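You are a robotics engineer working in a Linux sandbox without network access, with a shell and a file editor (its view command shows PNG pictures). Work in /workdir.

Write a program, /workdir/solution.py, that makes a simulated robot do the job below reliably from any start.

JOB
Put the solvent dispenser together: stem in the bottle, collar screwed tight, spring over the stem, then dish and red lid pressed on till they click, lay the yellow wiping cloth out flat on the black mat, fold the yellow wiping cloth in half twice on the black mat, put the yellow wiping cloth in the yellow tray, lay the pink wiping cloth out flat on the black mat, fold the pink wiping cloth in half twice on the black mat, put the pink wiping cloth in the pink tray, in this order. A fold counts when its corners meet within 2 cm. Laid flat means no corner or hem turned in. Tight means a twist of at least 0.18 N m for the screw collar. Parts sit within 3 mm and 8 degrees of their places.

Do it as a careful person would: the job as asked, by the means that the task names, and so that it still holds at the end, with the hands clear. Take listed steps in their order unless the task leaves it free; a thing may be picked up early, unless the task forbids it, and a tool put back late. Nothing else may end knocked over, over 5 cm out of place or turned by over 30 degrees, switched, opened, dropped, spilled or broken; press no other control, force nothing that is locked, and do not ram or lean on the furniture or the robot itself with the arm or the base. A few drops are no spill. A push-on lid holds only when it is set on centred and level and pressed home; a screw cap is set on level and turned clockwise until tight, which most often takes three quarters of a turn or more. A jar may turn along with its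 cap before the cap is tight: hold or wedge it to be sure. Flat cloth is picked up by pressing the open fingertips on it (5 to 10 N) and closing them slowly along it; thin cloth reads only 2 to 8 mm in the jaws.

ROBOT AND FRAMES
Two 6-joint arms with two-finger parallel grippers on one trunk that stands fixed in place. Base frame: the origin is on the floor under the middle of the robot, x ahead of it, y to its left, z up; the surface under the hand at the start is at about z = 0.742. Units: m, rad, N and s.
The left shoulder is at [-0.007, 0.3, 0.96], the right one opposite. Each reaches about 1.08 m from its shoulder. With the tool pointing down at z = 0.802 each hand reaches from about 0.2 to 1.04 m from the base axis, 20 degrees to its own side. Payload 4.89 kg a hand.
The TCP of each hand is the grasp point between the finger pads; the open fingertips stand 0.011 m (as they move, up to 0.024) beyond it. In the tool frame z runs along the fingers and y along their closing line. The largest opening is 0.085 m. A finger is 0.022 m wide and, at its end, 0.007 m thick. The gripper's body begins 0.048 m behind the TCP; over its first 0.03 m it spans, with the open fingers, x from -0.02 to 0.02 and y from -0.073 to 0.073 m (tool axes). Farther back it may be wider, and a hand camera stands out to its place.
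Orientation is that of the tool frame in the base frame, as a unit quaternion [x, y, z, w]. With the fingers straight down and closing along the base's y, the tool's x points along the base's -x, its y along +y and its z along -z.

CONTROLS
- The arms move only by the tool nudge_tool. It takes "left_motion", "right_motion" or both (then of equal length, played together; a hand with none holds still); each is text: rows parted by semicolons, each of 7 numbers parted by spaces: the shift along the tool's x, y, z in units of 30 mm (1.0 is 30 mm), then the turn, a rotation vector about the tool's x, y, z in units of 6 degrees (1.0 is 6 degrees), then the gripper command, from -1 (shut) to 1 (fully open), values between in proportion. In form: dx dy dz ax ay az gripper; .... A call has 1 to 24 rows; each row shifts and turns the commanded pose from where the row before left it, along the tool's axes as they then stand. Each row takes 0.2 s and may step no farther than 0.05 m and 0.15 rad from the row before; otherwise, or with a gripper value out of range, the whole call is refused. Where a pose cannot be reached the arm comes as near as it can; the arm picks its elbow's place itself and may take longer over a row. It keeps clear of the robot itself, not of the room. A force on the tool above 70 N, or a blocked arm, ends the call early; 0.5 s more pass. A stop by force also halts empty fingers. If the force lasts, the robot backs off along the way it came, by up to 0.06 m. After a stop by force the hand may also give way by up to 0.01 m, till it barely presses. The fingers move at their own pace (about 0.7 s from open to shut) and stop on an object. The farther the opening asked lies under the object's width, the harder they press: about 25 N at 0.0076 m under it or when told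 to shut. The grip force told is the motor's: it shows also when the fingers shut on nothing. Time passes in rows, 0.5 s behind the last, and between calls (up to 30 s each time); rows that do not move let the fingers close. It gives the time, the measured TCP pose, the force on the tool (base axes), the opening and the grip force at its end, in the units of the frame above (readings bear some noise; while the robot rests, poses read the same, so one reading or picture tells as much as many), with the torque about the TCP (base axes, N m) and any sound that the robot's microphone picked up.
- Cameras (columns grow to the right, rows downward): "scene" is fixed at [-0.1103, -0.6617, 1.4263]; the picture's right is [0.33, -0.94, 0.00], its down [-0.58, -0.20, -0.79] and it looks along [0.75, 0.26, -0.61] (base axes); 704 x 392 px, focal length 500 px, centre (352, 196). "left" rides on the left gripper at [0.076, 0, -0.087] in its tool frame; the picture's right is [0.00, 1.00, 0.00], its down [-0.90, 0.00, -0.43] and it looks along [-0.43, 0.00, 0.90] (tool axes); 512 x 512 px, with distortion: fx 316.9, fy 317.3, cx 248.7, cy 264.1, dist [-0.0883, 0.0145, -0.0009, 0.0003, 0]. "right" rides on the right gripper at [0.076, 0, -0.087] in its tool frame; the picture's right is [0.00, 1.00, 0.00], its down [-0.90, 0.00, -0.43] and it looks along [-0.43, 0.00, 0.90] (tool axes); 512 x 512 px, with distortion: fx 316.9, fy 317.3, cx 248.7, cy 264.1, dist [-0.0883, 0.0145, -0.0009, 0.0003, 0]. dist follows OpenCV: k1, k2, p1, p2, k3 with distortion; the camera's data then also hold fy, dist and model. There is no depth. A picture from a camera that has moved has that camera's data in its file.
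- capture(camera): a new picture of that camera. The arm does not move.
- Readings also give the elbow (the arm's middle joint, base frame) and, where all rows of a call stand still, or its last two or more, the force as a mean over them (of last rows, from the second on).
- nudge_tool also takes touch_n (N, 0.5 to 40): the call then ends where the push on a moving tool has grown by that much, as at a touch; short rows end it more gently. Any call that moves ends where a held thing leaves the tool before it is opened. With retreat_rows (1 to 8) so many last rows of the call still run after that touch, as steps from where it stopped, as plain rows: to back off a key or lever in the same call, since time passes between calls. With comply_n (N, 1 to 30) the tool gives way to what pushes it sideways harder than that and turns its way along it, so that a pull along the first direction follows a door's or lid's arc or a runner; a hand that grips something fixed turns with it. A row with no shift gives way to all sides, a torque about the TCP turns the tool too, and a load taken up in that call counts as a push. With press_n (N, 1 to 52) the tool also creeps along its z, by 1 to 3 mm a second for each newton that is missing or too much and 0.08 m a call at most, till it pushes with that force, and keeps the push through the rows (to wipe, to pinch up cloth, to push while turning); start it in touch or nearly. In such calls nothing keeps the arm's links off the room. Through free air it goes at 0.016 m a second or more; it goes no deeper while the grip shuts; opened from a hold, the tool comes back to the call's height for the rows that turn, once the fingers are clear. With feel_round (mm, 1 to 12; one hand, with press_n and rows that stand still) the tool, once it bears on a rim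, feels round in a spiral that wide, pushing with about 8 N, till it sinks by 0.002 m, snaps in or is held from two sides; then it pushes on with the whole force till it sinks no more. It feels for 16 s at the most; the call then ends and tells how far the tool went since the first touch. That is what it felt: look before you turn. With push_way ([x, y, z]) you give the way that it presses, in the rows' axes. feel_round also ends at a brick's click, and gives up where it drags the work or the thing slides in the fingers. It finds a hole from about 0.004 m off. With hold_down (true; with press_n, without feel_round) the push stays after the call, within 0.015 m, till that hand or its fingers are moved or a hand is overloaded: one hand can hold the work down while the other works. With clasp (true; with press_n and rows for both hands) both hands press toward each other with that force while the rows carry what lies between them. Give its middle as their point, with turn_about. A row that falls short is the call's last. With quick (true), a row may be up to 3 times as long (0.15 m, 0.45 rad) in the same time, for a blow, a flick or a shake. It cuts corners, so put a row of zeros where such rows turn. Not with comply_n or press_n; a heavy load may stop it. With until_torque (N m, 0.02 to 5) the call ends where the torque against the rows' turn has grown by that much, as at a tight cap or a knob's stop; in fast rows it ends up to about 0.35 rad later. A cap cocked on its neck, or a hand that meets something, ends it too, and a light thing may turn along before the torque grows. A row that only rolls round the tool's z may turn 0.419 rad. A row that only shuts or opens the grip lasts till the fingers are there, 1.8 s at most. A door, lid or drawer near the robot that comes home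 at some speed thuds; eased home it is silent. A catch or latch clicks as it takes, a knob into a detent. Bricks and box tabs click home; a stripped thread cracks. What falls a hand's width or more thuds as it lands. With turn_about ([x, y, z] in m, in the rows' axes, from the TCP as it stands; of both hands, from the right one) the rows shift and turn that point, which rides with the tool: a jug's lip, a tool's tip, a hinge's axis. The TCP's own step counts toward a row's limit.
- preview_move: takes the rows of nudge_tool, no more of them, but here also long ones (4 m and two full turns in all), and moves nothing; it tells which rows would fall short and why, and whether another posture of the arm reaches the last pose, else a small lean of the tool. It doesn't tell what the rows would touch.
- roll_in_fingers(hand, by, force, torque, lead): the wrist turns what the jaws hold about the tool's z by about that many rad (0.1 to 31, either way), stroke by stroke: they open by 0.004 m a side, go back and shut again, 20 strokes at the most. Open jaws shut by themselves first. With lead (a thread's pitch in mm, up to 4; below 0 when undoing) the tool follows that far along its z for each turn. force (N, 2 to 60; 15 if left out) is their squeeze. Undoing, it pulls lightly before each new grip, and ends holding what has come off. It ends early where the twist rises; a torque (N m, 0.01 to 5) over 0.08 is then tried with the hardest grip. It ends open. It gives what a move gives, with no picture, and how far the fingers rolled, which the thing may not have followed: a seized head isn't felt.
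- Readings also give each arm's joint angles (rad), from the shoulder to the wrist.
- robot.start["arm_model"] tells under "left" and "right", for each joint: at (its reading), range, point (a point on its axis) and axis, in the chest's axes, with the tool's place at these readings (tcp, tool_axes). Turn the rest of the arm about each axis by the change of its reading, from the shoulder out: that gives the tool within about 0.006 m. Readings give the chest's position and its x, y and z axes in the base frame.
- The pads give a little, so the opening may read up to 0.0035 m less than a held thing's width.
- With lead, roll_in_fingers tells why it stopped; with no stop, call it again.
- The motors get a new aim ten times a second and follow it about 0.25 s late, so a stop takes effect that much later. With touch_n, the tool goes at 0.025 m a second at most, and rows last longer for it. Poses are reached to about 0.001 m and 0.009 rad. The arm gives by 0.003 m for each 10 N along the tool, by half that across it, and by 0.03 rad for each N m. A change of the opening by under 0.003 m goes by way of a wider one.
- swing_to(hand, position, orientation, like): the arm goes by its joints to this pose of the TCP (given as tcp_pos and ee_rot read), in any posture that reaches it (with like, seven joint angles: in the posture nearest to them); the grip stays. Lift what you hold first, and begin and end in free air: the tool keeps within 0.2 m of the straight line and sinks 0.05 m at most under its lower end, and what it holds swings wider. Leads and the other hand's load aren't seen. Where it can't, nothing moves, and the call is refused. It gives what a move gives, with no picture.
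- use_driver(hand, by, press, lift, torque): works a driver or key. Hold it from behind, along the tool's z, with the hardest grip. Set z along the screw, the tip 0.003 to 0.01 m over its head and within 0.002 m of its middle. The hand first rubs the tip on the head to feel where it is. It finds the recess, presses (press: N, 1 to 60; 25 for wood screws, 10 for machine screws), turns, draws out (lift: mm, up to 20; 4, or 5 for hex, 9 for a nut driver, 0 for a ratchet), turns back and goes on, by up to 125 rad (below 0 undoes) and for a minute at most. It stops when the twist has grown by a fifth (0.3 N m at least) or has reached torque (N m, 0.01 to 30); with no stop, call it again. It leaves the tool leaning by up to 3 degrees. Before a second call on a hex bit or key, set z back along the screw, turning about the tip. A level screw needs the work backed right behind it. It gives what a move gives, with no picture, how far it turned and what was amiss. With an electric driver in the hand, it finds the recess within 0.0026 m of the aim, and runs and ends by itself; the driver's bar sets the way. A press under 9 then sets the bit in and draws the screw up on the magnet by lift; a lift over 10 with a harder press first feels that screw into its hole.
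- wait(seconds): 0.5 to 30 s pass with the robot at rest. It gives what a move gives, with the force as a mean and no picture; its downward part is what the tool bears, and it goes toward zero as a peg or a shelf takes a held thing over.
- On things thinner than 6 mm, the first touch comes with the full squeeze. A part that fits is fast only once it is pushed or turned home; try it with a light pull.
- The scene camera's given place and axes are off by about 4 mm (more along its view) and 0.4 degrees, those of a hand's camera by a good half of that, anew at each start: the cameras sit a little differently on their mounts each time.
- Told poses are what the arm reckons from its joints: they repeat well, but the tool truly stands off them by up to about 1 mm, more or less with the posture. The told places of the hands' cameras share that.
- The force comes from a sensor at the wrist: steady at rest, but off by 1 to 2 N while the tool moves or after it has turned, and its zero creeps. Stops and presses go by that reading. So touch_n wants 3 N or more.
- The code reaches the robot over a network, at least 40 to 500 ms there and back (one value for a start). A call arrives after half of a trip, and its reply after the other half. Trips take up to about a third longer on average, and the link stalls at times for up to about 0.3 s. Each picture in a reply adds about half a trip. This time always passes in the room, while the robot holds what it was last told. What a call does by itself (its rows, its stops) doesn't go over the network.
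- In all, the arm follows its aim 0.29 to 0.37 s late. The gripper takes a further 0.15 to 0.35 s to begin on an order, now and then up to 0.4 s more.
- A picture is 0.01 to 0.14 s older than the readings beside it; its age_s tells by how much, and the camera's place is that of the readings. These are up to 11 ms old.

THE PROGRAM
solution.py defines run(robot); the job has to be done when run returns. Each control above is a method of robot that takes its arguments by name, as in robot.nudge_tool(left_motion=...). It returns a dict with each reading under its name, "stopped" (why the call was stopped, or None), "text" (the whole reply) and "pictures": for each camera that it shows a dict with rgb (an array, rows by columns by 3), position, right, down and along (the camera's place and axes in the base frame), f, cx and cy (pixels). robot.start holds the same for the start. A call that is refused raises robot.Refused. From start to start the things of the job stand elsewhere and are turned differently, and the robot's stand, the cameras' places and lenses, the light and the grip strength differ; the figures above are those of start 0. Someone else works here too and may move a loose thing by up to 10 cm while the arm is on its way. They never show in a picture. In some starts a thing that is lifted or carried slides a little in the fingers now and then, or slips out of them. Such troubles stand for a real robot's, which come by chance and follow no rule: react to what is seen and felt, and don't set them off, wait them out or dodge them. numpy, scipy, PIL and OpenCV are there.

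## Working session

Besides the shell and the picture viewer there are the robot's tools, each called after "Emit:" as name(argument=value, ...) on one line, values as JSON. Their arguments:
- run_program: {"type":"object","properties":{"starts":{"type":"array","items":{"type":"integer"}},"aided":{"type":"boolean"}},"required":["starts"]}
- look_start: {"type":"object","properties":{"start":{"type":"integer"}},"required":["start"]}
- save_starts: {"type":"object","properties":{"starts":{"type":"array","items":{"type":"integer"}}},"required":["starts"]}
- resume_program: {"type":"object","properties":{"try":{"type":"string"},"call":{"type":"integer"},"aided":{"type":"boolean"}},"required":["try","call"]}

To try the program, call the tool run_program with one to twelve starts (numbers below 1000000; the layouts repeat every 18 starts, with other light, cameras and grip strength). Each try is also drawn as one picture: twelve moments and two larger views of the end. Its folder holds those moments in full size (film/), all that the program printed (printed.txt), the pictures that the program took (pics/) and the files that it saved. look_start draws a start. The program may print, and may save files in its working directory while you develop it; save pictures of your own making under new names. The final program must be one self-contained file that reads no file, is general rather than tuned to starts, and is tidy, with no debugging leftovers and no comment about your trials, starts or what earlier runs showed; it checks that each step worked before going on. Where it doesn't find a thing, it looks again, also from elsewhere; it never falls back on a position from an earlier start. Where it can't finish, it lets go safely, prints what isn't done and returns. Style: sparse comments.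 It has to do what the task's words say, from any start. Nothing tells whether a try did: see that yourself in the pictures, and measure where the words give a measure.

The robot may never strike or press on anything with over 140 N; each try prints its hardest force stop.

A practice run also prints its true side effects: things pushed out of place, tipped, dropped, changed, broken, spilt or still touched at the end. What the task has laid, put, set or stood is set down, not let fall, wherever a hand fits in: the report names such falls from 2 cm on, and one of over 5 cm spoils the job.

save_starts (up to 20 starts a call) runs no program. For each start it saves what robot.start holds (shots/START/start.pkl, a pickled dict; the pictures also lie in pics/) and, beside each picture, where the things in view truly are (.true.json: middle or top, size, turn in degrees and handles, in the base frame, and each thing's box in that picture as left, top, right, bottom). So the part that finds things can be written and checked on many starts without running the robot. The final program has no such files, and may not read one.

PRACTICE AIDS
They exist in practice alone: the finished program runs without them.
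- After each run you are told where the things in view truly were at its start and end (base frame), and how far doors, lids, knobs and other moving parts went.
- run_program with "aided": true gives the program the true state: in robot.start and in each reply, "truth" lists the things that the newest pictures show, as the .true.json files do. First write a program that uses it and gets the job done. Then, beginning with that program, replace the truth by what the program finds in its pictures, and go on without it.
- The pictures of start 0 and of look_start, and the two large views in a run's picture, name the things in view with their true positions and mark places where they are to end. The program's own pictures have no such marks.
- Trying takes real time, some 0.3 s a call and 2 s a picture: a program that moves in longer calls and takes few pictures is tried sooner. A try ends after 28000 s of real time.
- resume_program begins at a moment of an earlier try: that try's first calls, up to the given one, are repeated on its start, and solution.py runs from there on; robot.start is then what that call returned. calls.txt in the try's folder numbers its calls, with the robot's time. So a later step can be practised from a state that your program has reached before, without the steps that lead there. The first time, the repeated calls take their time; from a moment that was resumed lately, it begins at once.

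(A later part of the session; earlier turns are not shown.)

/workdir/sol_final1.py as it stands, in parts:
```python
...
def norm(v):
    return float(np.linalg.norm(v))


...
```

Emit:
run_program(starts=[1071,1072,1073,1074,1075,1076,1077,1078,1079,1080,1081,1082])

```text
start 1071: the program ran to its end; ended at 3068 s after 1687 calls; force stops 0; side effects: none; picture: runs/051_start1071/film.png
truly, at the start (base frame, m): pump stem middle [0.755, -0.258, 0.752], turned -43.0 degrees; bronze spring middle [0.899, -0.166, 0.748], turned -139.0 degrees; screw collar middle [0.897, -0.518, 0.749], turned 4.0 degrees; steel dish middle [0.959, -0.31, 0.749], turned -174.0 degrees; red dust lid middle [0.711, -0.496, 0.75], turned 67.0 degrees; yellow wiping cloth middle [0.502, -0.092, 0.757], its own corners [[0.443, -0.008, 0.741], [0.44, -0.117, 0.741], [0.451, -0.162, 0.741], [0.629, -0.039, 0.741]], 33% lying open; black mat top [0.6, -0.385, 0.742], turned -90.0 degrees; yellow tray top [0.529, -0.673, 0.744], turned -88.0 degrees; pink wiping cloth middle [0.78, -0.055, 0.76], its own corners [[0.782, -0.056, 0.741], [0.773, -0.139, 0.761], [0.761, -0.094, 0.81], [0.81, 0.056, 0.741]], 28% lying open; pink tray top [0.751, -0.675, 0.744], turned -82.0 degrees; brass thumb nut middle [0.545, 0.117, 0.748], turned -90.0 degrees; brass thumb nut middle [0.607, 0.117, 0.748], turned -90.0 degrees; mist hood middle [0.545, 0.178, 0.765], turned -90.0 degrees; mist hood middle [0.607, 0.178, 0.765], turned -90.0 degrees; yellow tray middle [0.529, -0.673, 0.755], turned -88.0 degrees; red link plug middle [0.67, 0.18, 0.752], turned -90.0 degrees
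truly, at the end (base frame, m): pump stem middle [0.846, -0.387, 0.807], turned -2.0 degrees; bronze spring middle [0.845, -0.387, 0.846], turned -138.0 degrees; screw collar middle [0.846, -0.387, 0.829], turned -102.0 degrees; steel dish middle [0.846, -0.387, 0.866], turned -174.0 degrees; red dust lid middle [0.846, -0.387, 0.871], turned 72.0 degrees; yellow wiping cloth middle [0.539, -0.679, 0.749], its own corners [[0.605, -0.618, 0.755], [0.607, -0.613, 0.756], [0.602, -0.612, 0.746], [0.6, -0.614, 0.745]], 26% lying open; black mat top [0.6, -0.385, 0.742], turned -90.0 degrees; yellow tray top [0.529, -0.673, 0.744], turned -88.0 degrees; pink wiping cloth middle [0.654, -0.366, 0.749], its own corners [[0.729, -0.185, 0.741], [0.584, -0.372, 0.749], [0.702, -0.519, 0.743], [0.526, -0.337, 0.759]], 56% lying open; pink tray top [0.751, -0.675, 0.744], turned -82.0 degrees; yellow tray middle [0.529, -0.673, 0.755], turned -88.0 degrees; pink tray middle [0.751, -0.675, 0.755], turned -82.0 degrees; second left small parts cabinet drawer middle [0.206, -0.992, 1.075], slid to 0.0 (shut 0.0, open 0.125); third left small parts cabinet drawer middle [0.206, -0.992, 1.002], slid to 0.0 (shut 0.0, open 0.125); bottom left small parts cabinet drawer middle [0.206, -0.992, 0.929], slid to 0.0 (shut 0.0, open 0.125)
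truly, parts that move: bottom left small parts cabinet drawer slides from 0 (shut) to 125 (open) mm: 0 at the start, 0 to 0 on the way, 0 at the end; third left small parts cabinet drawer slides from 0 (shut) to 125 (open) mm: 0 at the start, 0 to 0 on the way, 0 at the end; second left small parts cabinet drawer slides from 0 (shut) to 125 (open) mm: 0 at the start, 0 to 0 on the way, 0 at the end
Not done: the pink cloth, because there were too many attempts.

start 1072: the program ran to its end; ended at 1468 s after 838 calls; force stops 0; side effects: none; picture: runs/051_start1072/film.png
truly, at the start (base frame, m): pump stem middle [0.966, -0.236, 0.751], turned -5.0 degrees; bronze spring middle [0.997, -0.45, 0.748], turned -9.0 degrees; screw collar middle [0.945, -0.2, 0.749], turned 54.0 degrees; steel dish middle [0.884, -0.457, 0.749], turned -89.0 degrees; red dust lid middle [0.709, -0.404, 0.75], turned 123.0 degrees; yellow wiping cloth middle [0.512, -0.038, 0.755], its own corners [[0.474, 0.043, 0.746], [0.449, -0.056, 0.741], [0.458, -0.102, 0.746], [0.631, -0.005, 0.741]], 32% lying open; black mat top [0.6, -0.335, 0.742], turned -90.0 degrees; yellow tray top [0.535, -0.625, 0.744], turned -90.0 degrees; pink wiping cloth middle [0.814, 0.007, 0.757], its own corners [[0.823, -0.005, 0.741], [0.804, -0.101, 0.759], [0.785, 0.021, 0.788], [0.859, 0.104, 0.741]], 30% lying open; pink tray top [0.765, -0.632, 0.744], turned -90.0 degrees; brass thumb nut middle [0.545, 0.167, 0.748], turned -90.0 degrees; brass thumb nut middle [0.607, 0.167, 0.748], turned -90.0 degrees; yellow tray middle [0.535, -0.625, 0.755], turned -90.0 degrees; mist hood middle [0.545, 0.228, 0.765], turned -90.0 degrees; mist hood middle [0.607, 0.228, 0.765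], turned -90.0 degrees; blue battery cell middle [0.75, 0.164, 0.753], turned -90.0 degrees
truly, at the end (base frame, m): pump stem middle [0.843, -0.334, 0.807], turned 15.0 degrees; bronze spring middle [0.843, -0.333, 0.846], turned -11.0 degrees; screw collar middle [0.843, -0.334, 0.829], turned -42.0 degrees; steel dish middle [0.843, -0.334, 0.866], turned -88.0 degrees; red dust lid middle [0.843, -0.334, 0.871], turned 124.0 degrees; yellow wiping cloth middle [0.53, -0.629, 0.749], its own corners [[0.589, -0.557, 0.749], [0.593, -0.56, 0.751], [0.586, -0.554, 0.753], [0.585, -0.57, 0.753]], 26% lying open; black mat top [0.6, -0.335, 0.742], turned -90.0 degrees; yellow tray top [0.535, -0.625, 0.744], turned -90.0 degrees; pink wiping cloth middle [0.765, -0.627, 0.748], its own corners [[0.825, -0.541, 0.747], [0.828, -0.559, 0.75], [0.826, -0.568, 0.745], [0.826, -0.568, 0.747]], 28% lying open; pink tray top [0.765, -0.632, 0.744], turned -90.0 degrees; yellow tray middle [0.535, -0.625, 0.755], turned -90.0 degrees; second left small parts cabinet drawer middle [0.206, -0.942, 1.075], slid to 0.0 (shut 0.0, open 0.125); third left small parts cabinet drawer middle [0.206, -0.942, 1.002], slid to 0.0 (shut 0.0, open 0.125); bottom left small parts cabinet drawer middle [0.206, -0.942, 0.929], slid to 0.0 (shut 0.0, open 0.125); pink tray middle [0.765, -0.632, 0.755], turned -90.0 degrees; bare battery cell middle [0.109, -0.898, 1.065], turned -180.0 degrees
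truly, parts that move: second left small parts cabinet drawer slides from 0 (shut) to 125 (open) mm: 0 at the start, 0 to 0 on the way, 0 at the end; third left small parts cabinet drawer slides from 0 (shut) to 125 (open) mm: 0 at the start, 0 to 0 on the way, 0 at the end; bottom left small parts cabinet drawer slides from 0 (shut) to 125 (open) mm: 0 at the start, 0 to 0 on the way, 0 at the end

start 1073: the program ran to its end; ended at 1354 s after 624 calls; force stops 0; side effects: none; picture: runs/051_start1073/film.png
truly, at the start (base frame, m): pump stem middle [0.758, -0.508, 0.753], turned -168.0 degrees; bronze spring middle [0.851, -0.278, 0.748], turned 150.0 degrees; screw collar middle [0.928, -0.56, 0.749], turned 165.0 degrees; steel dish middle [0.947, -0.248, 0.749], turned -103.0 degrees; red dust lid middle [0.977, -0.449, 0.748], turned 175.0 degrees; yellow wiping cloth middle [0.564, -0.16, 0.755], its own corners [[0.463, -0.084, 0.741], [0.506, -0.182, 0.741], [0.521, -0.227, 0.751], [0.687, -0.096, 0.741]], 34% lying open; black mat top [0.65, -0.435, 0.742], turned -90.0 degrees; yellow tray top [0.571, -0.727, 0.744], turned -92.0 degrees; pink wiping cloth middle [0.832, -0.161, 0.757], its own corners [[0.818, -0.157, 0.741], [0.846, -0.251, 0.779], [0.805, -0.128, 0.757], [0.862, -0.065, 0.741]], 27% lying open; pink tray top [0.851, -0.736, 0.744], turned -89.0 degrees; brass thumb nut middle [0.595, 0.067, 0.748], turned -90.0 degrees; mist hood middle [0.595, 0.128, 0.765], turned -90.0 degrees; brass thumb nut middle [0.657, 0.067, 0.748], turned -90.0 degrees; mist hood middle [0.657, 0.128, 0.765], turned -90.0 degrees; mist hood middle [0.595, 0.19, 0.765], turned -90.0 degrees; mist hood middle [0.657, 0.19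, 0.765], turned -90.0 degrees
truly, at the end (base frame, m): pump stem middle [0.888, -0.426, 0.807], turned -42.0 degrees; bronze spring middle [0.888, -0.425, 0.846], turned -135.0 degrees; screw collar middle [0.888, -0.425, 0.829], turned 20.0 degrees; steel dish middle [0.888, -0.426, 0.866], turned -103.0 degrees; red dust lid middle [0.888, -0.426, 0.871], turned 147.0 degrees; yellow wiping cloth middle [0.569, -0.729, 0.749], its own corners [[0.639, -0.672, 0.75], [0.636, -0.661, 0.756], [0.635, -0.666, 0.747], [0.634, -0.67, 0.745]], 26% lying open; black mat top [0.65, -0.435, 0.742], turned -90.0 degrees; yellow tray top [0.571, -0.727, 0.744], turned -92.0 degrees; pink wiping cloth middle [0.858, -0.74, 0.749], its own corners [[0.928, -0.674, 0.751], [0.921, -0.681, 0.758], [0.924, -0.68, 0.745], [0.925, -0.679, 0.749]], 26% lying open; pink tray top [0.851, -0.736, 0.744], turned -89.0 degrees; brass thumb nut middle [0.595, 0.067, 0.748], turned -90.0 degrees; yellow tray middle [0.571, -0.727, 0.755], turned -92.0 degrees; brass thumb nut middle [0.657, 0.067, 0.748], turned -90.0 degrees; second left small parts cabinet drawer middle [0.256, -1.042, 1.075], slid to 0.0 (shut 0.0, open 0.125); third left small parts cabinet drawer middle [0.256, -1.042, 1.002], slid to 0.0 (shut 0.0, open 0.125); bottom left small parts cabinet drawer middle [0.256, -1.042, 0.929], slid to 0.0 (shut 0.0, open 0.125)
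truly, parts that move: bottom left small parts cabinet drawer slides from 0 (shut) to 125 (open) mm: 0 at the start, 0 to 0 on the way, 0 at the end; third left small parts cabinet drawer slides from 0 (shut) to 125 (open) mm: 0 at the start, 0 to 0 on the way, 0 at the end; second left small parts cabinet drawer slides from 0 (shut) to 125 (open) mm: 0 at the start, 0 to 0 on the way, 0 at the end

start 1074: the program ran to its end; ended at 3032 s after 1508 calls; force stops 1, the hardest at 70 N; side effects: none; picture: runs/051_start1074/film.png
truly, at the start (base frame, m): pump stem middle [0.806, -0.478, 0.751], turned 121.0 degrees; bronze spring middle [0.92, -0.534, 0.748], turned 40.0 degrees; screw collar middle [0.628, -0.343, 0.751], turned -56.0 degrees; steel dish middle [0.612, -0.486, 0.751], turned -76.0 degrees; red dust lid middle [0.712, -0.364, 0.75], turned -106.0 degrees; yellow wiping cloth middle [0.459, -0.08, 0.754], its own corners [[0.452, 0.01, 0.741], [0.397, -0.068, 0.741], [0.378, -0.126, 0.741], [0.603, -0.094, 0.741]], 37% lying open; black mat top [0.55, -0.385, 0.742], turned -90.0 degrees; yellow tray top [0.484, -0.671, 0.744], turned -86.0 degrees; pink wiping cloth middle [0.749, -0.081, 0.758], its own corners [[0.754, -0.092, 0.741], [0.725, -0.173, 0.778], [0.752, -0.132, 0.781], [0.82, -0.001, 0.741]], 29% lying open; pink tray top [0.753, -0.684, 0.744], turned -84.0 degrees; yellow tray middle [0.484, -0.671, 0.755], turned -86.0 degrees; brass thumb nut middle [0.557, 0.117, 0.748], turned -90.0 degrees; brass thumb nut middle [0.495, 0.117, 0.748], turned -90.0 degrees; mist hood middle [0.557, 0.178, 0.765], turned -90.0 degrees; mist hood middle [0.495, 0.178, 0.765], turned -90.0 degrees; blue battery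 cell middle [0.7, 0.114, 0.753], turned -90.0 degrees
truly, at the end (base frame, m): pump stem middle [0.787, -0.37, 0.807], turned -130.0 degrees; bronze spring middle [0.786, -0.369, 0.846], turned 41.0 degrees; screw collar middle [0.787, -0.37, 0.829], turned 102.0 degrees; steel dish middle [0.787, -0.37, 0.866], turned -76.0 degrees; red dust lid middle [0.787, -0.37, 0.871], turned -105.0 degrees; yellow wiping cloth middle [0.485, -0.675, 0.749], its own corners [[0.541, -0.603, 0.751], [0.541, -0.599, 0.752], [0.541, -0.609, 0.757], [0.543, -0.609, 0.75]], 25% lying open; black mat top [0.55, -0.385, 0.742], turned -90.0 degrees; yellow tray top [0.482, -0.669, 0.744], turned -87.0 degrees; pink wiping cloth middle [0.532, -0.388, 0.744], its own corners [[0.398, -0.253, 0.743], [0.665, -0.251, 0.744], [0.666, -0.526, 0.743], [0.414, -0.517, 0.743]], 93% lying open; pink tray top [0.753, -0.683, 0.744], turned -84.0 degrees; yellow tray middle [0.482, -0.669, 0.755], turned -87.0 degrees; pink tray middle [0.753, -0.683, 0.755], turned -84.0 degrees
truly, parts that move: bottom left small parts cabinet drawer slides from 0 (shut) to 125 (open) mm: 0 at the start, 0 to 0 on the way, 0 at the end; third left small parts cabinet drawer slides from 0 (shut) to 125 (open) mm: 0 at the start, 0 to 0 on the way, 0 at the end; second left small parts cabinet drawer slides from 0 (shut) to 125 (open) mm: 0 at the start, 0 to 0 on the way, 0 at the end
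Not done: the pink cloth, because there were too many attempts.

start 1075: the program ran to its end; ended at 1561 s after 784 calls; force stops 0; side effects: none; picture: runs/051_start1075/film.png
truly, at the start (base frame, m): pump stem middle [0.886, -0.233, 0.751], turned 169.0 degrees; bronze spring middle [0.777, -0.287, 0.748], turned -23.0 degrees; screw collar middle [0.829, -0.593, 0.749], turned -56.0 degrees; steel dish middle [0.874, -0.338, 0.749], turned 174.0 degrees; red dust lid middle [0.926, -0.456, 0.748], turned 153.0 degrees; yellow wiping cloth middle [0.513, -0.213, 0.756], its own corners [[0.465, -0.128, 0.746], [0.452, -0.229, 0.741], [0.46, -0.273, 0.749], [0.643, -0.163, 0.741]], 34% lying open; black mat top [0.55, -0.485, 0.742], turned -90.0 degrees; yellow tray top [0.485, -0.771, 0.744], turned -93.0 degrees; pink wiping cloth middle [0.765, -0.183, 0.762], its own corners [[0.783, -0.186, 0.746], [0.797, -0.268, 0.764], [0.741, -0.188, 0.799], [0.791, -0.073, 0.741]], 27% lying open; pink tray top [0.731, -0.778, 0.744], turned -83.0 degrees; brass thumb nut middle [0.557, 0.017, 0.748], turned -90.0 degrees; mist hood middle [0.557, 0.078, 0.765], turned -90.0 degrees; brass thumb nut middle [0.495, 0.017, 0.748], turned -90.0 degrees; mist hood middle [0.495, 0.078, 0.765], turned -90.0 degrees; red link plug middle [0.62, 0.08, 0.752], turned -90.0 degrees; blue battery cell middle [0.7, 0.014, 0.753], turned -90.0 degrees
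truly, at the end (base frame, m): pump stem middle [0.795, -0.489, 0.807], turned 178.0 degrees; bronze spring middle [0.794, -0.49, 0.846], turned 68.0 degrees; screw collar middle [0.795, -0.489, 0.829], turned 23.0 degrees; steel dish middle [0.795, -0.489, 0.866], turned 174.0 degrees; red dust lid middle [0.795, -0.489, 0.871], turned 155.0 degrees; yellow wiping cloth middle [0.499, -0.778, 0.749], its own corners [[0.575, -0.718, 0.751], [0.578, -0.734, 0.745], [0.574, -0.731, 0.745], [0.571, -0.729, 0.76]], 26% lying open; black mat top [0.55, -0.485, 0.742], turned -90.0 degrees; yellow tray top [0.485, -0.773, 0.744], turned -93.0 degrees; pink wiping cloth middle [0.734, -0.771, 0.748], its own corners [[0.785, -0.696, 0.747], [0.786, -0.699, 0.745], [0.789, -0.696, 0.752], [0.789, -0.694, 0.75]], 26% lying open; pink tray top [0.731, -0.778, 0.744], turned -83.0 degrees; mist hood middle [0.495, 0.14, 0.765], turned -90.0 degrees; mist hood middle [0.495, 0.078, 0.765], turned -90.0 degrees; mist hood middle [0.557, 0.14, 0.765], turned -90.0 degrees; mist hood middle [0.557, 0.078, 0.765], turned -90.0 degrees; brass thumb nut middle [0.495, 0.017, 0.748], turned -90.0 degrees; brass thumb nut middle [0.557, 0.017, 0.748], turned -90.0 degrees

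start 1076: the program ran to its end; ended at 985 s after 543 calls; force stops 0; side effects: none; picture: runs/051_start1076/film.png
truly, at the start (base frame, m): pump stem middle [0.914, -0.482, 0.751], turned 78.0 degrees; bronze spring middle [0.821, -0.152, 0.748], turned -155.0 degrees; screw collar middle [0.81, -0.49, 0.749], turned -11.0 degrees; steel dish middle [0.67, -0.419, 0.751], turned 97.0 degrees; red dust lid middle [0.903, -0.339, 0.748], turned 122.0 degrees; yellow wiping cloth middle [0.486, -0.076, 0.756], its own corners [[0.433, 0.012, 0.741], [0.424, -0.098, 0.741], [0.433, -0.153, 0.741], [0.613, -0.033, 0.741]], 34% lying open; black mat top [0.55, -0.385, 0.742], turned -90.0 degrees; yellow tray top [0.473, -0.68, 0.744], turned -88.0 degrees; pink wiping cloth middle [0.791, -0.041, 0.759], its own corners [[0.775, -0.026, 0.741], [0.786, -0.127, 0.765], [0.745, -0.029, 0.79], [0.856, 0.05, 0.741]], 29% lying open; pink tray top [0.74, -0.693, 0.744], turned -90.0 degrees; brass thumb nut middle [0.557, 0.117, 0.748], turned -90.0 degrees; brass thumb nut middle [0.495, 0.117, 0.748], turned -90.0 degrees; mist hood middle [0.557, 0.178, 0.765], turned -90.0 degrees; mist hood middle [0.495, 0.178, 0.765], turned -90.0 degrees; blue battery cell middle [0.7, 0.114, 0.753], turned -90.0 degrees; yellow tray middle [0.473, -0.68, 0.755], turned -88.0 degrees
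truly, at the end (base frame, m): pump stem middle [0.793, -0.384, 0.807], turned 162.0 degrees; bronze spring middle [0.792, -0.384, 0.846], turned -78.0 degrees; screw collar middle [0.793, -0.384, 0.829], turned 55.0 degrees; steel dish middle [0.793, -0.384, 0.866], turned 97.0 degrees; red dust lid middle [0.793, -0.384, 0.871], turned 142.0 degrees; yellow wiping cloth middle [0.48, -0.679, 0.749], its own corners [[0.549, -0.621, 0.752], [0.541, -0.615, 0.745], [0.541, -0.612, 0.747], [0.545, -0.609, 0.751]], 25% lying open; black mat top [0.55, -0.385, 0.742], turned -90.0 degrees; yellow tray top [0.473, -0.68, 0.744], turned -88.0 degrees; pink wiping cloth middle [0.743, -0.692, 0.749], its own corners [[0.805, -0.626, 0.746], [0.806, -0.627, 0.757], [0.809, -0.626, 0.759], [0.807, -0.634, 0.745]], 26% lying open; pink tray top [0.74, -0.693, 0.744], turned -90.0 degrees; brass thumb nut middle [0.495, 0.117, 0.748], turned -90.0 degrees; yellow tray middle [0.473, -0.68, 0.755], turned -88.0 degrees; pink tray middle [0.74, -0.693, 0.755], turned -90.0 degrees
truly, parts that move: bottom left small parts cabinet drawer slides from 0 (shut) to 125 (open) mm: 0 at the start, 0 to 0 on the way, 0 at the end; third left small parts cabinet drawer slides from 0 (shut) to 125 (open) mm: 0 at the start, 0 to 0 on the way, 0 at the end; second left small parts cabinet drawer slides from 0 (shut) to 125 (open) mm: 0 at the start, 0 to 0 on the way, 0 at the end

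start 1077: the program ran to its end; ended at 1572 s after 836 calls; force stops 0; side effects: none; picture: runs/051_start1077/film.png
truly, at the start (base frame, m): pump stem middle [0.95, -0.528, 0.751], turned 20.0 degrees; bronze spring middle [0.947, -0.264, 0.748], turned 61.0 degrees; screw collar middle [0.701, -0.339, 0.751], turned -132.0 degrees; steel dish middle [0.968, -0.388, 0.749], turned 108.0 degrees; red dust lid middle [0.938, -0.144, 0.748], turned 168.0 degrees; yellow wiping cloth middle [0.583, -0.073, 0.759], its own corners [[0.542, 0.02, 0.743], [0.521, -0.088, 0.741], [0.52, -0.124, 0.744], [0.708, -0.033, 0.741]], 31% lying open; black mat top [0.65, -0.385, 0.742], turned -90.0 degrees; yellow tray top [0.585, -0.675, 0.744], turned -90.0 degrees; pink wiping cloth middle [0.84, -0.13, 0.76], its own corners [[0.828, -0.137, 0.741], [0.889, -0.222, 0.754], [0.812, -0.146, 0.797], [0.873, -0.043, 0.741]], 26% lying open; pink tray top [0.8, -0.675, 0.744], turned -90.0 degrees; brass thumb nut middle [0.595, 0.117, 0.748], turned -90.0 degrees; mist hood middle [0.595, 0.178, 0.765], turned -90.0 degrees; brass thumb nut middle [0.657, 0.117, 0.748], turned -90.0 degrees; mist hood middle [0.657, 0.178, 0.765], turned -90.0 degrees; mist hood middle [0.595, 0.24, 0.765], turned -90.0 degrees; red link plug middle [0.72, 0.18, 0.752], turned -90.0 degrees
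truly, at the end (base frame, m): pump stem middle [0.893, -0.386, 0.807], turned -74.0 degrees; bronze spring middle [0.892, -0.385, 0.846], turned 59.0 degrees; screw collar middle [0.893, -0.386, 0.829], turned 69.0 degrees; steel dish middle [0.893, -0.386, 0.866], turned -103.0 degrees; red dust lid middle [0.893, -0.386, 0.871], turned 166.0 degrees; yellow wiping cloth middle [0.594, -0.673, 0.749], its own corners [[0.667, -0.62, 0.752], [0.663, -0.607, 0.748], [0.664, -0.61, 0.747], [0.663, -0.613, 0.745]], 27% lying open; black mat top [0.65, -0.385, 0.742], turned -90.0 degrees; yellow tray top [0.585, -0.675, 0.744], turned -90.0 degrees; pink wiping cloth middle [0.795, -0.674, 0.749], its own corners [[0.853, -0.612, 0.756], [0.854, -0.606, 0.745], [0.855, -0.602, 0.746], [0.847, -0.61, 0.749]], 25% lying open; pink tray top [0.8, -0.675, 0.744], turned -90.0 degrees; yellow tray middle [0.585, -0.675, 0.755], turned -90.0 degrees; second left small parts cabinet drawer middle [0.256, -0.992, 1.075], slid to 0.0 (shut 0.0, open 0.125); third left small parts cabinet drawer middle [0.256, -0.992, 1.002], slid to 0.0 (shut 0.0, open 0.125); bottom left small parts cabinet drawer middle [0.256, -0.992, 0.929], slid to 0.0 (shut 0.0, open 0.125); bare battery cell middle [0.159, -0.948, 1.065], turned -180.0 degrees; pink tray middle [0.8, -0.675, 0.755], turned -90.0 degrees
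truly, parts that move: bottom left small parts cabinet drawer slides from 0 (shut) to 125 (open) mm: 0 at the start, 0 to 0 on the way, 0 at the end; third left small parts cabinet drawer slides from 0 (shut) to 125 (open) mm: 0 at the start, 0 to 0 on the way, 0 at the end; second left small parts cabinet drawer slides from 0 (shut) to 125 (open) mm: 0 at the start, 0 to 0 on the way, 0 at the end

start 1078: the program ran to its end; ended at 688 s after 382 calls; force stops 0; side effects: none; picture: runs/051_start1078/film.png
truly, at the start (base frame, m): pump stem middle [0.854, -0.094, 0.751], turned 73.0 degrees; bronze spring middle [0.636, -0.436, 0.75], turned -72.0 degrees; screw collar middle [0.89, -0.275, 0.749], turned -57.0 degrees; steel dish middle [0.833, -0.473, 0.749], turned 1.0 degrees; red dust lid middle [0.596, -0.332, 0.75], turned 159.0 degrees; yellow wiping cloth middle [0.474, -0.085, 0.759], its own corners [[0.424, 0.01, 0.741], [0.405, -0.097, 0.741], [0.416, -0.129, 0.746], [0.61, -0.068, 0.741]], 33% lying open; black mat top [0.55, -0.385, 0.742], turned -90.0 degrees; yellow tray top [0.49, -0.689, 0.744], turned -93.0 degrees; pink wiping cloth middle [0.71, -0.056, 0.76], its own corners [[0.725, -0.058, 0.741], [0.709, -0.159, 0.753], [0.675, -0.044, 0.793], [0.741, 0.047, 0.741]], 28% lying open; pink tray top [0.737, -0.678, 0.744], turned -92.0 degrees; brass thumb nut middle [0.557, 0.117, 0.748], turned -90.0 degrees; brass thumb nut middle [0.495, 0.117, 0.748], turned -90.0 degrees; mist hood middle [0.557, 0.178, 0.765], turned -90.0 degrees; mist hood middle [0.495, 0.178, 0.765], turned -90.0 degrees; blue battery cell middle [0.7, 0.114, 0.753], turned -90.0 degrees; red link plug middle [0.62, 0.18,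 0.752], turned -90.0 degrees
truly, at the end (base frame, m): bronze spring middle [0.793, -0.385, 0.846], turned -72.0 degrees; screw collar middle [0.793, -0.385, 0.829], turned -160.0 degrees; steel dish middle [0.793, -0.385, 0.866], turned 16.0 degrees; red dust lid middle [0.793, -0.385, 0.871], turned 159.0 degrees; yellow wiping cloth middle [0.49, -0.692, 0.749], its own corners [[0.556, -0.631, 0.756], [0.557, -0.628, 0.756], [0.556, -0.63, 0.746], [0.555, -0.634, 0.745]], 25% lying open; black mat top [0.55, -0.385, 0.742], turned -90.0 degrees; yellow tray top [0.49, -0.689, 0.744], turned -93.0 degrees; pink wiping cloth middle [0.733, -0.682, 0.749], its own corners [[0.798, -0.623, 0.746], [0.795, -0.607, 0.748], [0.792, -0.611, 0.753], [0.796, -0.627, 0.745]], 26% lying open; pink tray top [0.737, -0.678, 0.744], turned -92.0 degrees; brass thumb nut middle [0.495, 0.117, 0.748], turned -90.0 degrees; brass thumb nut middle [0.557, 0.117, 0.748], turned -90.0 degrees; yellow tray middle [0.49, -0.689, 0.755], turned -93.0 degrees; pink tray middle [0.737, -0.678, 0.755], turned -92.0 degrees
truly, parts that move: bottom left small parts cabinet drawer slides from 0 (shut) to 125 (open) mm: 0 at the start, 0 to 0 on the way, 0 at the end; third left small parts cabinet drawer slides from 0 (shut) to 125 (open) mm: 0 at the start, 0 to 0 on the way, 0 at the end

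start 1079: the program ran to its end; ended at 767 s after 397 calls; force stops 0; side effects: none; picture: runs/051_start1079/film.png
truly, at the start (base frame, m): pump stem middle [0.817, -0.562, 0.751], turned -87.0 degrees; bronze spring middle [0.646, -0.609, 0.75], turned -8.0 degrees; screw collar middle [0.89, -0.396, 0.749], turned 42.0 degrees; steel dish middle [0.581, -0.414, 0.751], turned -16.0 degrees; red dust lid middle [0.626, -0.521, 0.75], turned -3.0 degrees; yellow wiping cloth middle [0.476, -0.198, 0.756], its own corners [[0.4, -0.097, 0.741], [0.411, -0.216, 0.741], [0.428, -0.259, 0.761], [0.605, -0.145, 0.741]], 35% lying open; black mat top [0.55, -0.485, 0.742], turned -90.0 degrees; yellow tray top [0.484, -0.775, 0.744], turned -93.0 degrees; pink wiping cloth middle [0.737, -0.158, 0.757], its own corners [[0.73, -0.154, 0.741], [0.735, -0.26, 0.779], [0.706, -0.153, 0.781], [0.791, -0.094, 0.741]], 27% lying open; pink tray top [0.722, -0.776, 0.744], turned -82.0 degrees; brass thumb nut middle [0.495, 0.017, 0.748], turned -90.0 degrees; mist hood middle [0.495, 0.078, 0.765], turned -90.0 degrees; brass thumb nut middle [0.557, 0.017, 0.748], turned -90.0 degrees; mist hood middle [0.557, 0.078, 0.765], turned -90.0 degrees; mist hood middle [0.495, 0.14, 0.765], turned -90.0 degrees; mist hood middle [0.557, 0.14, 0.765], turned -90.0 degrees
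truly, at the end (base frame, m): pump stem middle [0.793, -0.485, 0.807], turned -57.0 degrees; bronze spring middle [0.792, -0.486, 0.846], turned -8.0 degrees; screw collar middle [0.793, -0.485, 0.829], turned -79.0 degrees; steel dish middle [0.793, -0.485, 0.866], turned -13.0 degrees; red dust lid middle [0.793, -0.485, 0.872], turned -12.0 degrees; yellow wiping cloth middle [0.483, -0.775, 0.749], its own corners [[0.546, -0.711, 0.754], [0.545, -0.702, 0.758], [0.547, -0.712, 0.747], [0.545, -0.713, 0.745]], 27% lying open; black mat top [0.55, -0.485, 0.742], turned -90.0 degrees; yellow tray top [0.484, -0.775, 0.744], turned -93.0 degrees; pink wiping cloth middle [0.721, -0.768, 0.748], its own corners [[0.772, -0.693, 0.747], [0.773, -0.695, 0.745], [0.77, -0.692, 0.754], [0.776, -0.691, 0.754]], 27% lying open; pink tray top [0.722, -0.776, 0.744], turned -82.0 degrees; mist hood middle [0.495, 0.14, 0.765], turned -90.0 degrees; mist hood middle [0.495, 0.078, 0.765], turned -90.0 degrees; mist hood middle [0.557, 0.078, 0.765], turned -90.0 degrees; brass thumb nut middle [0.495, 0.017, 0.748], turned -90.0 degrees; brass thumb nut middle [0.557, 0.017, 0.748], turned -90.0 degrees; yellow tray middle [0.484, -0.775, 0.755], turned -93.0 degrees

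start 1080: the program ran to its end; ended at 1570 s after 875 calls; force stops 0; side effects: none; picture: runs/051_start1080/film.png
truly, at the start (base frame, m): pump stem middle [0.967, -0.609, 0.751], turned 172.0 degrees; bronze spring middle [0.89, -0.495, 0.748], turned 4.0 degrees; screw collar middle [0.825, -0.502, 0.749], turned 12.0 degrees; steel dish middle [0.868, -0.578, 0.749], turned 90.0 degrees; red dust lid middle [0.947, -0.46, 0.748], turned 152.0 degrees; yellow wiping cloth middle [0.534, -0.106, 0.755], its own corners [[0.466, -0.011, 0.74], [0.477, -0.12, 0.741], [0.483, -0.166, 0.755], [0.662, -0.058, 0.741]], 33% lying open; black mat top [0.6, -0.435, 0.742], turned -90.0 degrees; yellow tray top [0.517, -0.729, 0.744], turned -86.0 degrees; pink wiping cloth middle [0.79, -0.099, 0.758], its own corners [[0.779, -0.095, 0.741], [0.834, -0.173, 0.779], [0.75, -0.104, 0.774], [0.823, -0.014, 0.741]], 25% lying open; pink tray top [0.766, -0.727, 0.744], turned -90.0 degrees; mist hood middle [0.545, 0.128, 0.765], turned -90.0 degrees; brass thumb nut middle [0.545, 0.067, 0.748], turned -90.0 degrees; mist hood middle [0.607, 0.128, 0.765], turned -90.0 degrees; brass thumb nut middle [0.607, 0.067, 0.748], turned -90.0 degrees; mist hood middle [0.545, 0.19, 0.765], turned -90.0 degrees; mist hood middle [0.607, 0.19, 0.765], turned -90.0 degrees
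truly, at the end (base frame, m): bronze spring middle [0.845, -0.436, 0.846], turned -85.0 degrees; screw collar middle [0.845, -0.435, 0.829], turned 55.0 degrees; steel dish middle [0.845, -0.435, 0.866], turned 105.0 degrees; red dust lid middle [0.845, -0.435, 0.871], turned 122.0 degrees; yellow wiping cloth middle [0.522, -0.73, 0.749], its own corners [[0.585, -0.687, 0.766], [0.588, -0.67, 0.745], [0.587, -0.668, 0.747], [0.594, -0.671, 0.757]], 26% lying open; black mat top [0.6, -0.435, 0.742], turned -90.0 degrees; yellow tray top [0.517, -0.729, 0.744], turned -86.0 degrees; pink wiping cloth middle [0.769, -0.716, 0.749], its own corners [[0.826, -0.636, 0.757], [0.832, -0.657, 0.747], [0.831, -0.658, 0.745], [0.833, -0.656, 0.756]], 27% lying open; pink tray top [0.766, -0.727, 0.744], turned -90.0 degrees; mist hood middle [0.545, 0.128, 0.765], turned -90.0 degrees; mist hood middle [0.607, 0.128, 0.765], turned -90.0 degrees; brass thumb nut middle [0.545, 0.067, 0.748], turned -90.0 degrees; yellow tray middle [0.517, -0.729, 0.755], turned -86.0 degrees; brass thumb nut middle [0.607, 0.067, 0.748], turned -90.0 degrees; red link plug middle [0.67, 0.13, 0.752], turned -90.0 degrees; blue battery cell middle [0.75, 0.11, 0.753], turned 90.0 degrees

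start 1081: the program ran to its end; ended at 1484 s after 807 calls; force stops 0; side effects: none; picture: runs/051_start1081/film.png
truly, at the start (base frame, m): pump stem middle [0.771, -0.471, 0.751], turned 133.0 degrees; bronze spring middle [0.828, -0.275, 0.748], turned 158.0 degrees; screw collar middle [0.781, -0.147, 0.749], turned -117.0 degrees; steel dish middle [0.634, -0.402, 0.751], turned 28.0 degrees; red dust lid middle [0.896, -0.061, 0.748], turned 48.0 degrees; yellow wiping cloth middle [0.468, -0.056, 0.757], its own corners [[0.391, 0.037, 0.741], [0.408, -0.067, 0.741], [0.425, -0.113, 0.749], [0.597, -0.003, 0.741]], 33% lying open; black mat top [0.55, -0.335, 0.742], turned -90.0 degrees; yellow tray top [0.48, -0.623, 0.744], turned -98.0 degrees; pink wiping cloth middle [0.737, -0.014, 0.761], its own corners [[0.722, -0.013, 0.741], [0.788, -0.104, 0.754], [0.719, -0.009, 0.775], [0.736, 0.104, 0.741]], 28% lying open; pink tray top [0.699, -0.633, 0.744], turned -89.0 degrees; yellow tray middle [0.48, -0.623, 0.755], turned -98.0 degrees; pink tray middle [0.699, -0.633, 0.755], turned -89.0 degrees; dispenser bottle middle [0.79, -0.335, 0.786], turned -90.0 degrees; brass thumb nut middle [0.495, 0.167, 0.748], turned -90.0 degrees; mist hood middle [0.495, 0.228, 0.765], turned -90.0 degrees; brass thumb nut middle [0.557, 0.167, 0.748], turned -90.0 degrees
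truly, at the end (base frame, m): pump stem middle [0.795, -0.328, 0.807], turned 71.0 degrees; bronze spring middle [0.795, -0.328, 0.846], turned -128.0 degrees; screw collar middle [0.795, -0.328, 0.829], turned -116.0 degrees; steel dish middle [0.795, -0.328, 0.866], turned 29.0 degrees; red dust lid middle [0.795, -0.328, 0.871], turned 48.0 degrees; yellow wiping cloth middle [0.486, -0.617, 0.748], its own corners [[0.56, -0.559, 0.752], [0.546, -0.573, 0.748], [0.55, -0.572, 0.764], [0.56, -0.561, 0.762]], 27% lying open; black mat top [0.55, -0.335, 0.742], turned -90.0 degrees; yellow tray top [0.481, -0.623, 0.744], turned -98.0 degrees; pink wiping cloth middle [0.703, -0.628, 0.748], its own corners [[0.763, -0.558, 0.745], [0.761, -0.558, 0.747], [0.767, -0.556, 0.753], [0.764, -0.572, 0.751]], 26% lying open; pink tray top [0.699, -0.633, 0.744], turned -89.0 degrees; mist hood middle [0.495, 0.228, 0.765], turned -90.0 degrees; brass thumb nut middle [0.495, 0.167, 0.748], turned -90.0 degrees; mist hood middle [0.557, 0.228, 0.765], turned -90.0 degrees; brass thumb nut middle [0.557, 0.167, 0.748], turned -90.0 degrees; yellow tray middle [0.481, -0.623, 0.755], turned -98.0 degrees; pink tray middle [0.699, -0.633, 0.755], turned -89.0 degrees

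start 1082: the program ran to its end; ended at 1998 s after 1054 calls; force stops 0; side effects: none; picture: runs/051_start1082/film.png
truly, at the start (base frame, m): pump stem middle [0.82, -0.18, 0.751], turned -104.0 degrees; bronze spring middle [0.658, -0.367, 0.75], turned 87.0 degrees; screw collar middle [0.647, -0.287, 0.751], turned -83.0 degrees; steel dish middle [0.778, -0.498, 0.749], turned 168.0 degrees; red dust lid middle [0.89, -0.427, 0.748], turned -4.0 degrees; yellow wiping cloth middle [0.486, -0.091, 0.756], its own corners [[0.442, -0.006, 0.741], [0.424, -0.119, 0.741], [0.435, -0.161, 0.756], [0.616, -0.046, 0.741]], 34% lying open; black mat top [0.55, -0.385, 0.742], turned -90.0 degrees; yellow tray top [0.481, -0.678, 0.744], turned -96.0 degrees; pink wiping cloth middle [0.736, -0.08, 0.76], its own corners [[0.754, -0.104, 0.742], [0.727, -0.187, 0.764], [0.694, -0.107, 0.791], [0.793, 0.014, 0.741]], 27% lying open; pink tray top [0.729, -0.672, 0.744], turned -83.0 degrees; yellow tray middle [0.481, -0.678, 0.755], turned -96.0 degrees; brass thumb nut middle [0.495, 0.117, 0.748], turned -90.0 degrees; brass thumb nut middle [0.557, 0.117, 0.748], turned -90.0 degrees; mist hood middle [0.495, 0.178, 0.765], turned -90.0 degrees; mist hood middle [0.557, 0.178, 0.765], turned -90.0 degrees; pink tray middle [0.729, -0.672, 0.755], turned -83.0 degrees
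truly, at the end (base frame, m): pump stem middle [0.794, -0.388, 0.807], turned -50.0 degrees; bronze spring middle [0.793, -0.389, 0.846], turned 86.0 degrees; screw collar middle [0.794, -0.388, 0.829], turned 141.0 degrees; steel dish middle [0.794, -0.388, 0.866], turned 169.0 degrees; red dust lid middle [0.794, -0.388, 0.871], turned -15.0 degrees; yellow wiping cloth middle [0.482, -0.672, 0.749], its own corners [[0.555, -0.623, 0.756], [0.545, -0.608, 0.749], [0.546, -0.606, 0.752], [0.519, -0.617, 0.749]], 27% lying open; black mat top [0.55, -0.385, 0.742], turned -90.0 degrees; yellow tray top [0.481, -0.678, 0.744], turned -96.0 degrees; pink wiping cloth middle [0.725, -0.674, 0.749], its own corners [[0.774, -0.594, 0.751], [0.778, -0.597, 0.752], [0.765, -0.591, 0.754], [0.77, -0.604, 0.752]], 26% lying open; pink tray top [0.729, -0.673, 0.744], turned -83.0 degrees; brass thumb nut middle [0.495, 0.117, 0.748], turned -90.0 degrees; yellow tray middle [0.481, -0.678, 0.755], turned -96.0 degrees; pink tray middle [0.729, -0.673, 0.755], turned -83.0 degrees
truly, parts that move: bottom left small parts cabinet drawer slides from 0 (shut) to 125 (open) mm: 0 at the start, 0 to 0 on the way, 0 at the end; third left small parts cabinet drawer slides from 0 (shut) to 125 (open) mm: 0 at the start, 0 to 0 on the way, 0 at the end; second left small parts cabinet drawer slides from 0 (shut) to 125 (open) mm: 0 at the start, 0 to 0 on the way, 0 at the end
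```

```bash
cd /workdir && cat > j51.py <<'E'
import itertools, numpy as np
R={
1071:([[0.605,-0.618,0.755],[0.607,-0.613,0.756],[0.602,-0.612,0.746],[0.6,-0.614,0.745]],None),
1072:([[0.589,-0.557,0.749],[0.593,-0.56,0.751],[0.586,-0.554,0.753],[0.585,-0.57,0.753]],[[0.825,-0.541,0.747],[0.828,-0.559,0.75],[0.826,-0.568,0.745],[0.826,-0.568,0.747]]),
1073:([[0.639,-0.672,0.75],[0.636,-0.661,0.756],[0.635,-0.666,0.747],[0.634,-0.67,0.745]],[[0.928,-0.674,0.751],[0.921,-0.681,0.758],[0.924,-0.68,0.745],[0.925,-0.679,0.749]]),
1074:([[0.541,-0.603,0.751],[0.541,-0.599,0.752],[0.541,-0.609,0.757],[0.543,-0.609,0.75]],None),
1075:([[0.575,-0.718,0.751],[0.578,-0.734,0.745],[0.574,-0.731,0.745],[0.571,-0.729,0.76]],[[0.785,-0.696,0.747],[0.786,-0.699,0.745],[0.789,-0.696,0.752],[0.789,-0.694,0.75]]),
1076:([[0.549,-0.621,0.752],[0.541,-0.615,0.745],[0.541,-0.612,0.747],[0.545,-0.609,0.751]],[[0.805,-0.626,0.746],[0.806,-0.627,0.757],[0.809,-0.626,0.759],[0.807,-0.634,0.745]]),
1077:([[0.667,-0.62,0.752],[0.663,-0.607,0.748],[0.664,-0.61,0.747],[0.663,-0.613,0.745]],[[0.853,-0.612,0.756],[0.854,-0.606,0.745],[0.855,-0.602,0.746],[0.847,-0.61,0.749]]),
1078:([[0.556,-0.631,0.756],[0.557,-0.628,0.756],[0.556,-0.63,0.746],[0.555,-0.634,0.745]],[[0.798,-0.623,0.746],[0.795,-0.607,0.748],[0.792,-0.611,0.753],[0.796,-0.627,0.745]]),
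1079:([[0.546,-0.711,0.754],[0.545,-0.702,0.758],[0.547,-0.712,0.747],[0.545,-0.713,0.745]],[[0.772,-0.693,0.747],[0.773,-0.695,0.745],[0.77,-0.692,0.754],[0.776,-0.691,0.754]]),
1080:([[0.585,-0.687,0.766],[0.588,-0.67,0.745],[0.587,-0.668,0.747],[0.594,-0.671,0.757]],[[0.826,-0.636,0.757],[0.832,-0.657,0.747],[0.831,-0.658,0.745],[0.833,-0.656,0.756]]),
1081:([[0.56,-0.559,0.752],[0.546,-0.573,0.748],[0.55,-0.572,0.764],[0.56,-0.561,0.762]],[[0.763,-0.558,0.745],[0.761,-0.558,0.747],[0.767,-0.556,0.753],[0.764,-0.572,0.751]]),
1082:([[0.555,-0.623,0.756],[0.545,-0.608,0.749],[0.546,-0.606,0.752],[0.519,-0.617,0.749]],[[0.774,-0.594,0.751],[0.778,-0.597,0.752],[0.765,-0.591,0.754],[0.77,-0.604,0.752]]),
}
for s,v in R.items():
    o=[]
    for c in v:
        if c is None: o.append('   none   '); continue
        c=np.array(c)
        o.append('xy %4.1f 3d %4.1f'%(1000*max(np.linalg.norm(a[:2]-b[:2]) for a,b in itertools.combinations(c,2)),1000*max(np.linalg.norm(a-b) for a,b in itertools.combinations(c,2))))
    print(s,o)
E
python3 j51.py; for d in runs/051_*; do echo $d; cat $d/printed.txt | tail -3; ls $d/pics | wc -l; done; ls runs/051_start1072
```

```text
1071 ['xy  7.1 3d 13.1', '   none   ']
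1072 ['xy 16.0 3d 16.0', 'xy 27.0 3d 27.1']
1073 ['xy 11.4 3d 14.4', 'xy  9.9 3d 13.4']
1074 ['xy 10.2 3d 11.2', '   none   ']
1075 ['xy 16.3 3d 17.3', 'xy  5.8 3d  8.2']
1076 ['xy 12.6 3d 13.0', 'xy  8.2 3d 16.2']
1077 ['xy 13.6 3d 14.2', 'xy 11.3 3d 14.3']
1078 ['xy  6.3 3d 12.7', 'xy 20.0 3d 20.2']
1079 ['xy 11.0 3d 17.0', 'xy  6.1 3d 10.3']
1080 ['xy 19.1 3d 27.2', 'xy 22.6 3d 25.6']
1081 ['xy 19.8 3d 23.2', 'xy 16.3 3d 16.4']
1082 ['xy 36.5 3d 37.2', 'xy 14.3 3d 14.5']
runs/051_start1071
Not done: the pink cloth, because there were too many attempts.
718
runs/051_start1072
384
runs/051_start1073
260
runs/051_start1074
Not done: the pink cloth, because there were too many attempts.
664
runs/051_start1075
340
runs/051_start1076
228
runs/051_start1077
358
runs/051_start1078
158
runs/051_start1079
156
runs/051_start1080
390
runs/051_start1081
352
runs/051_start1082
466
calls.txt
film
film.png
pics
printed.txt
solution.py
```

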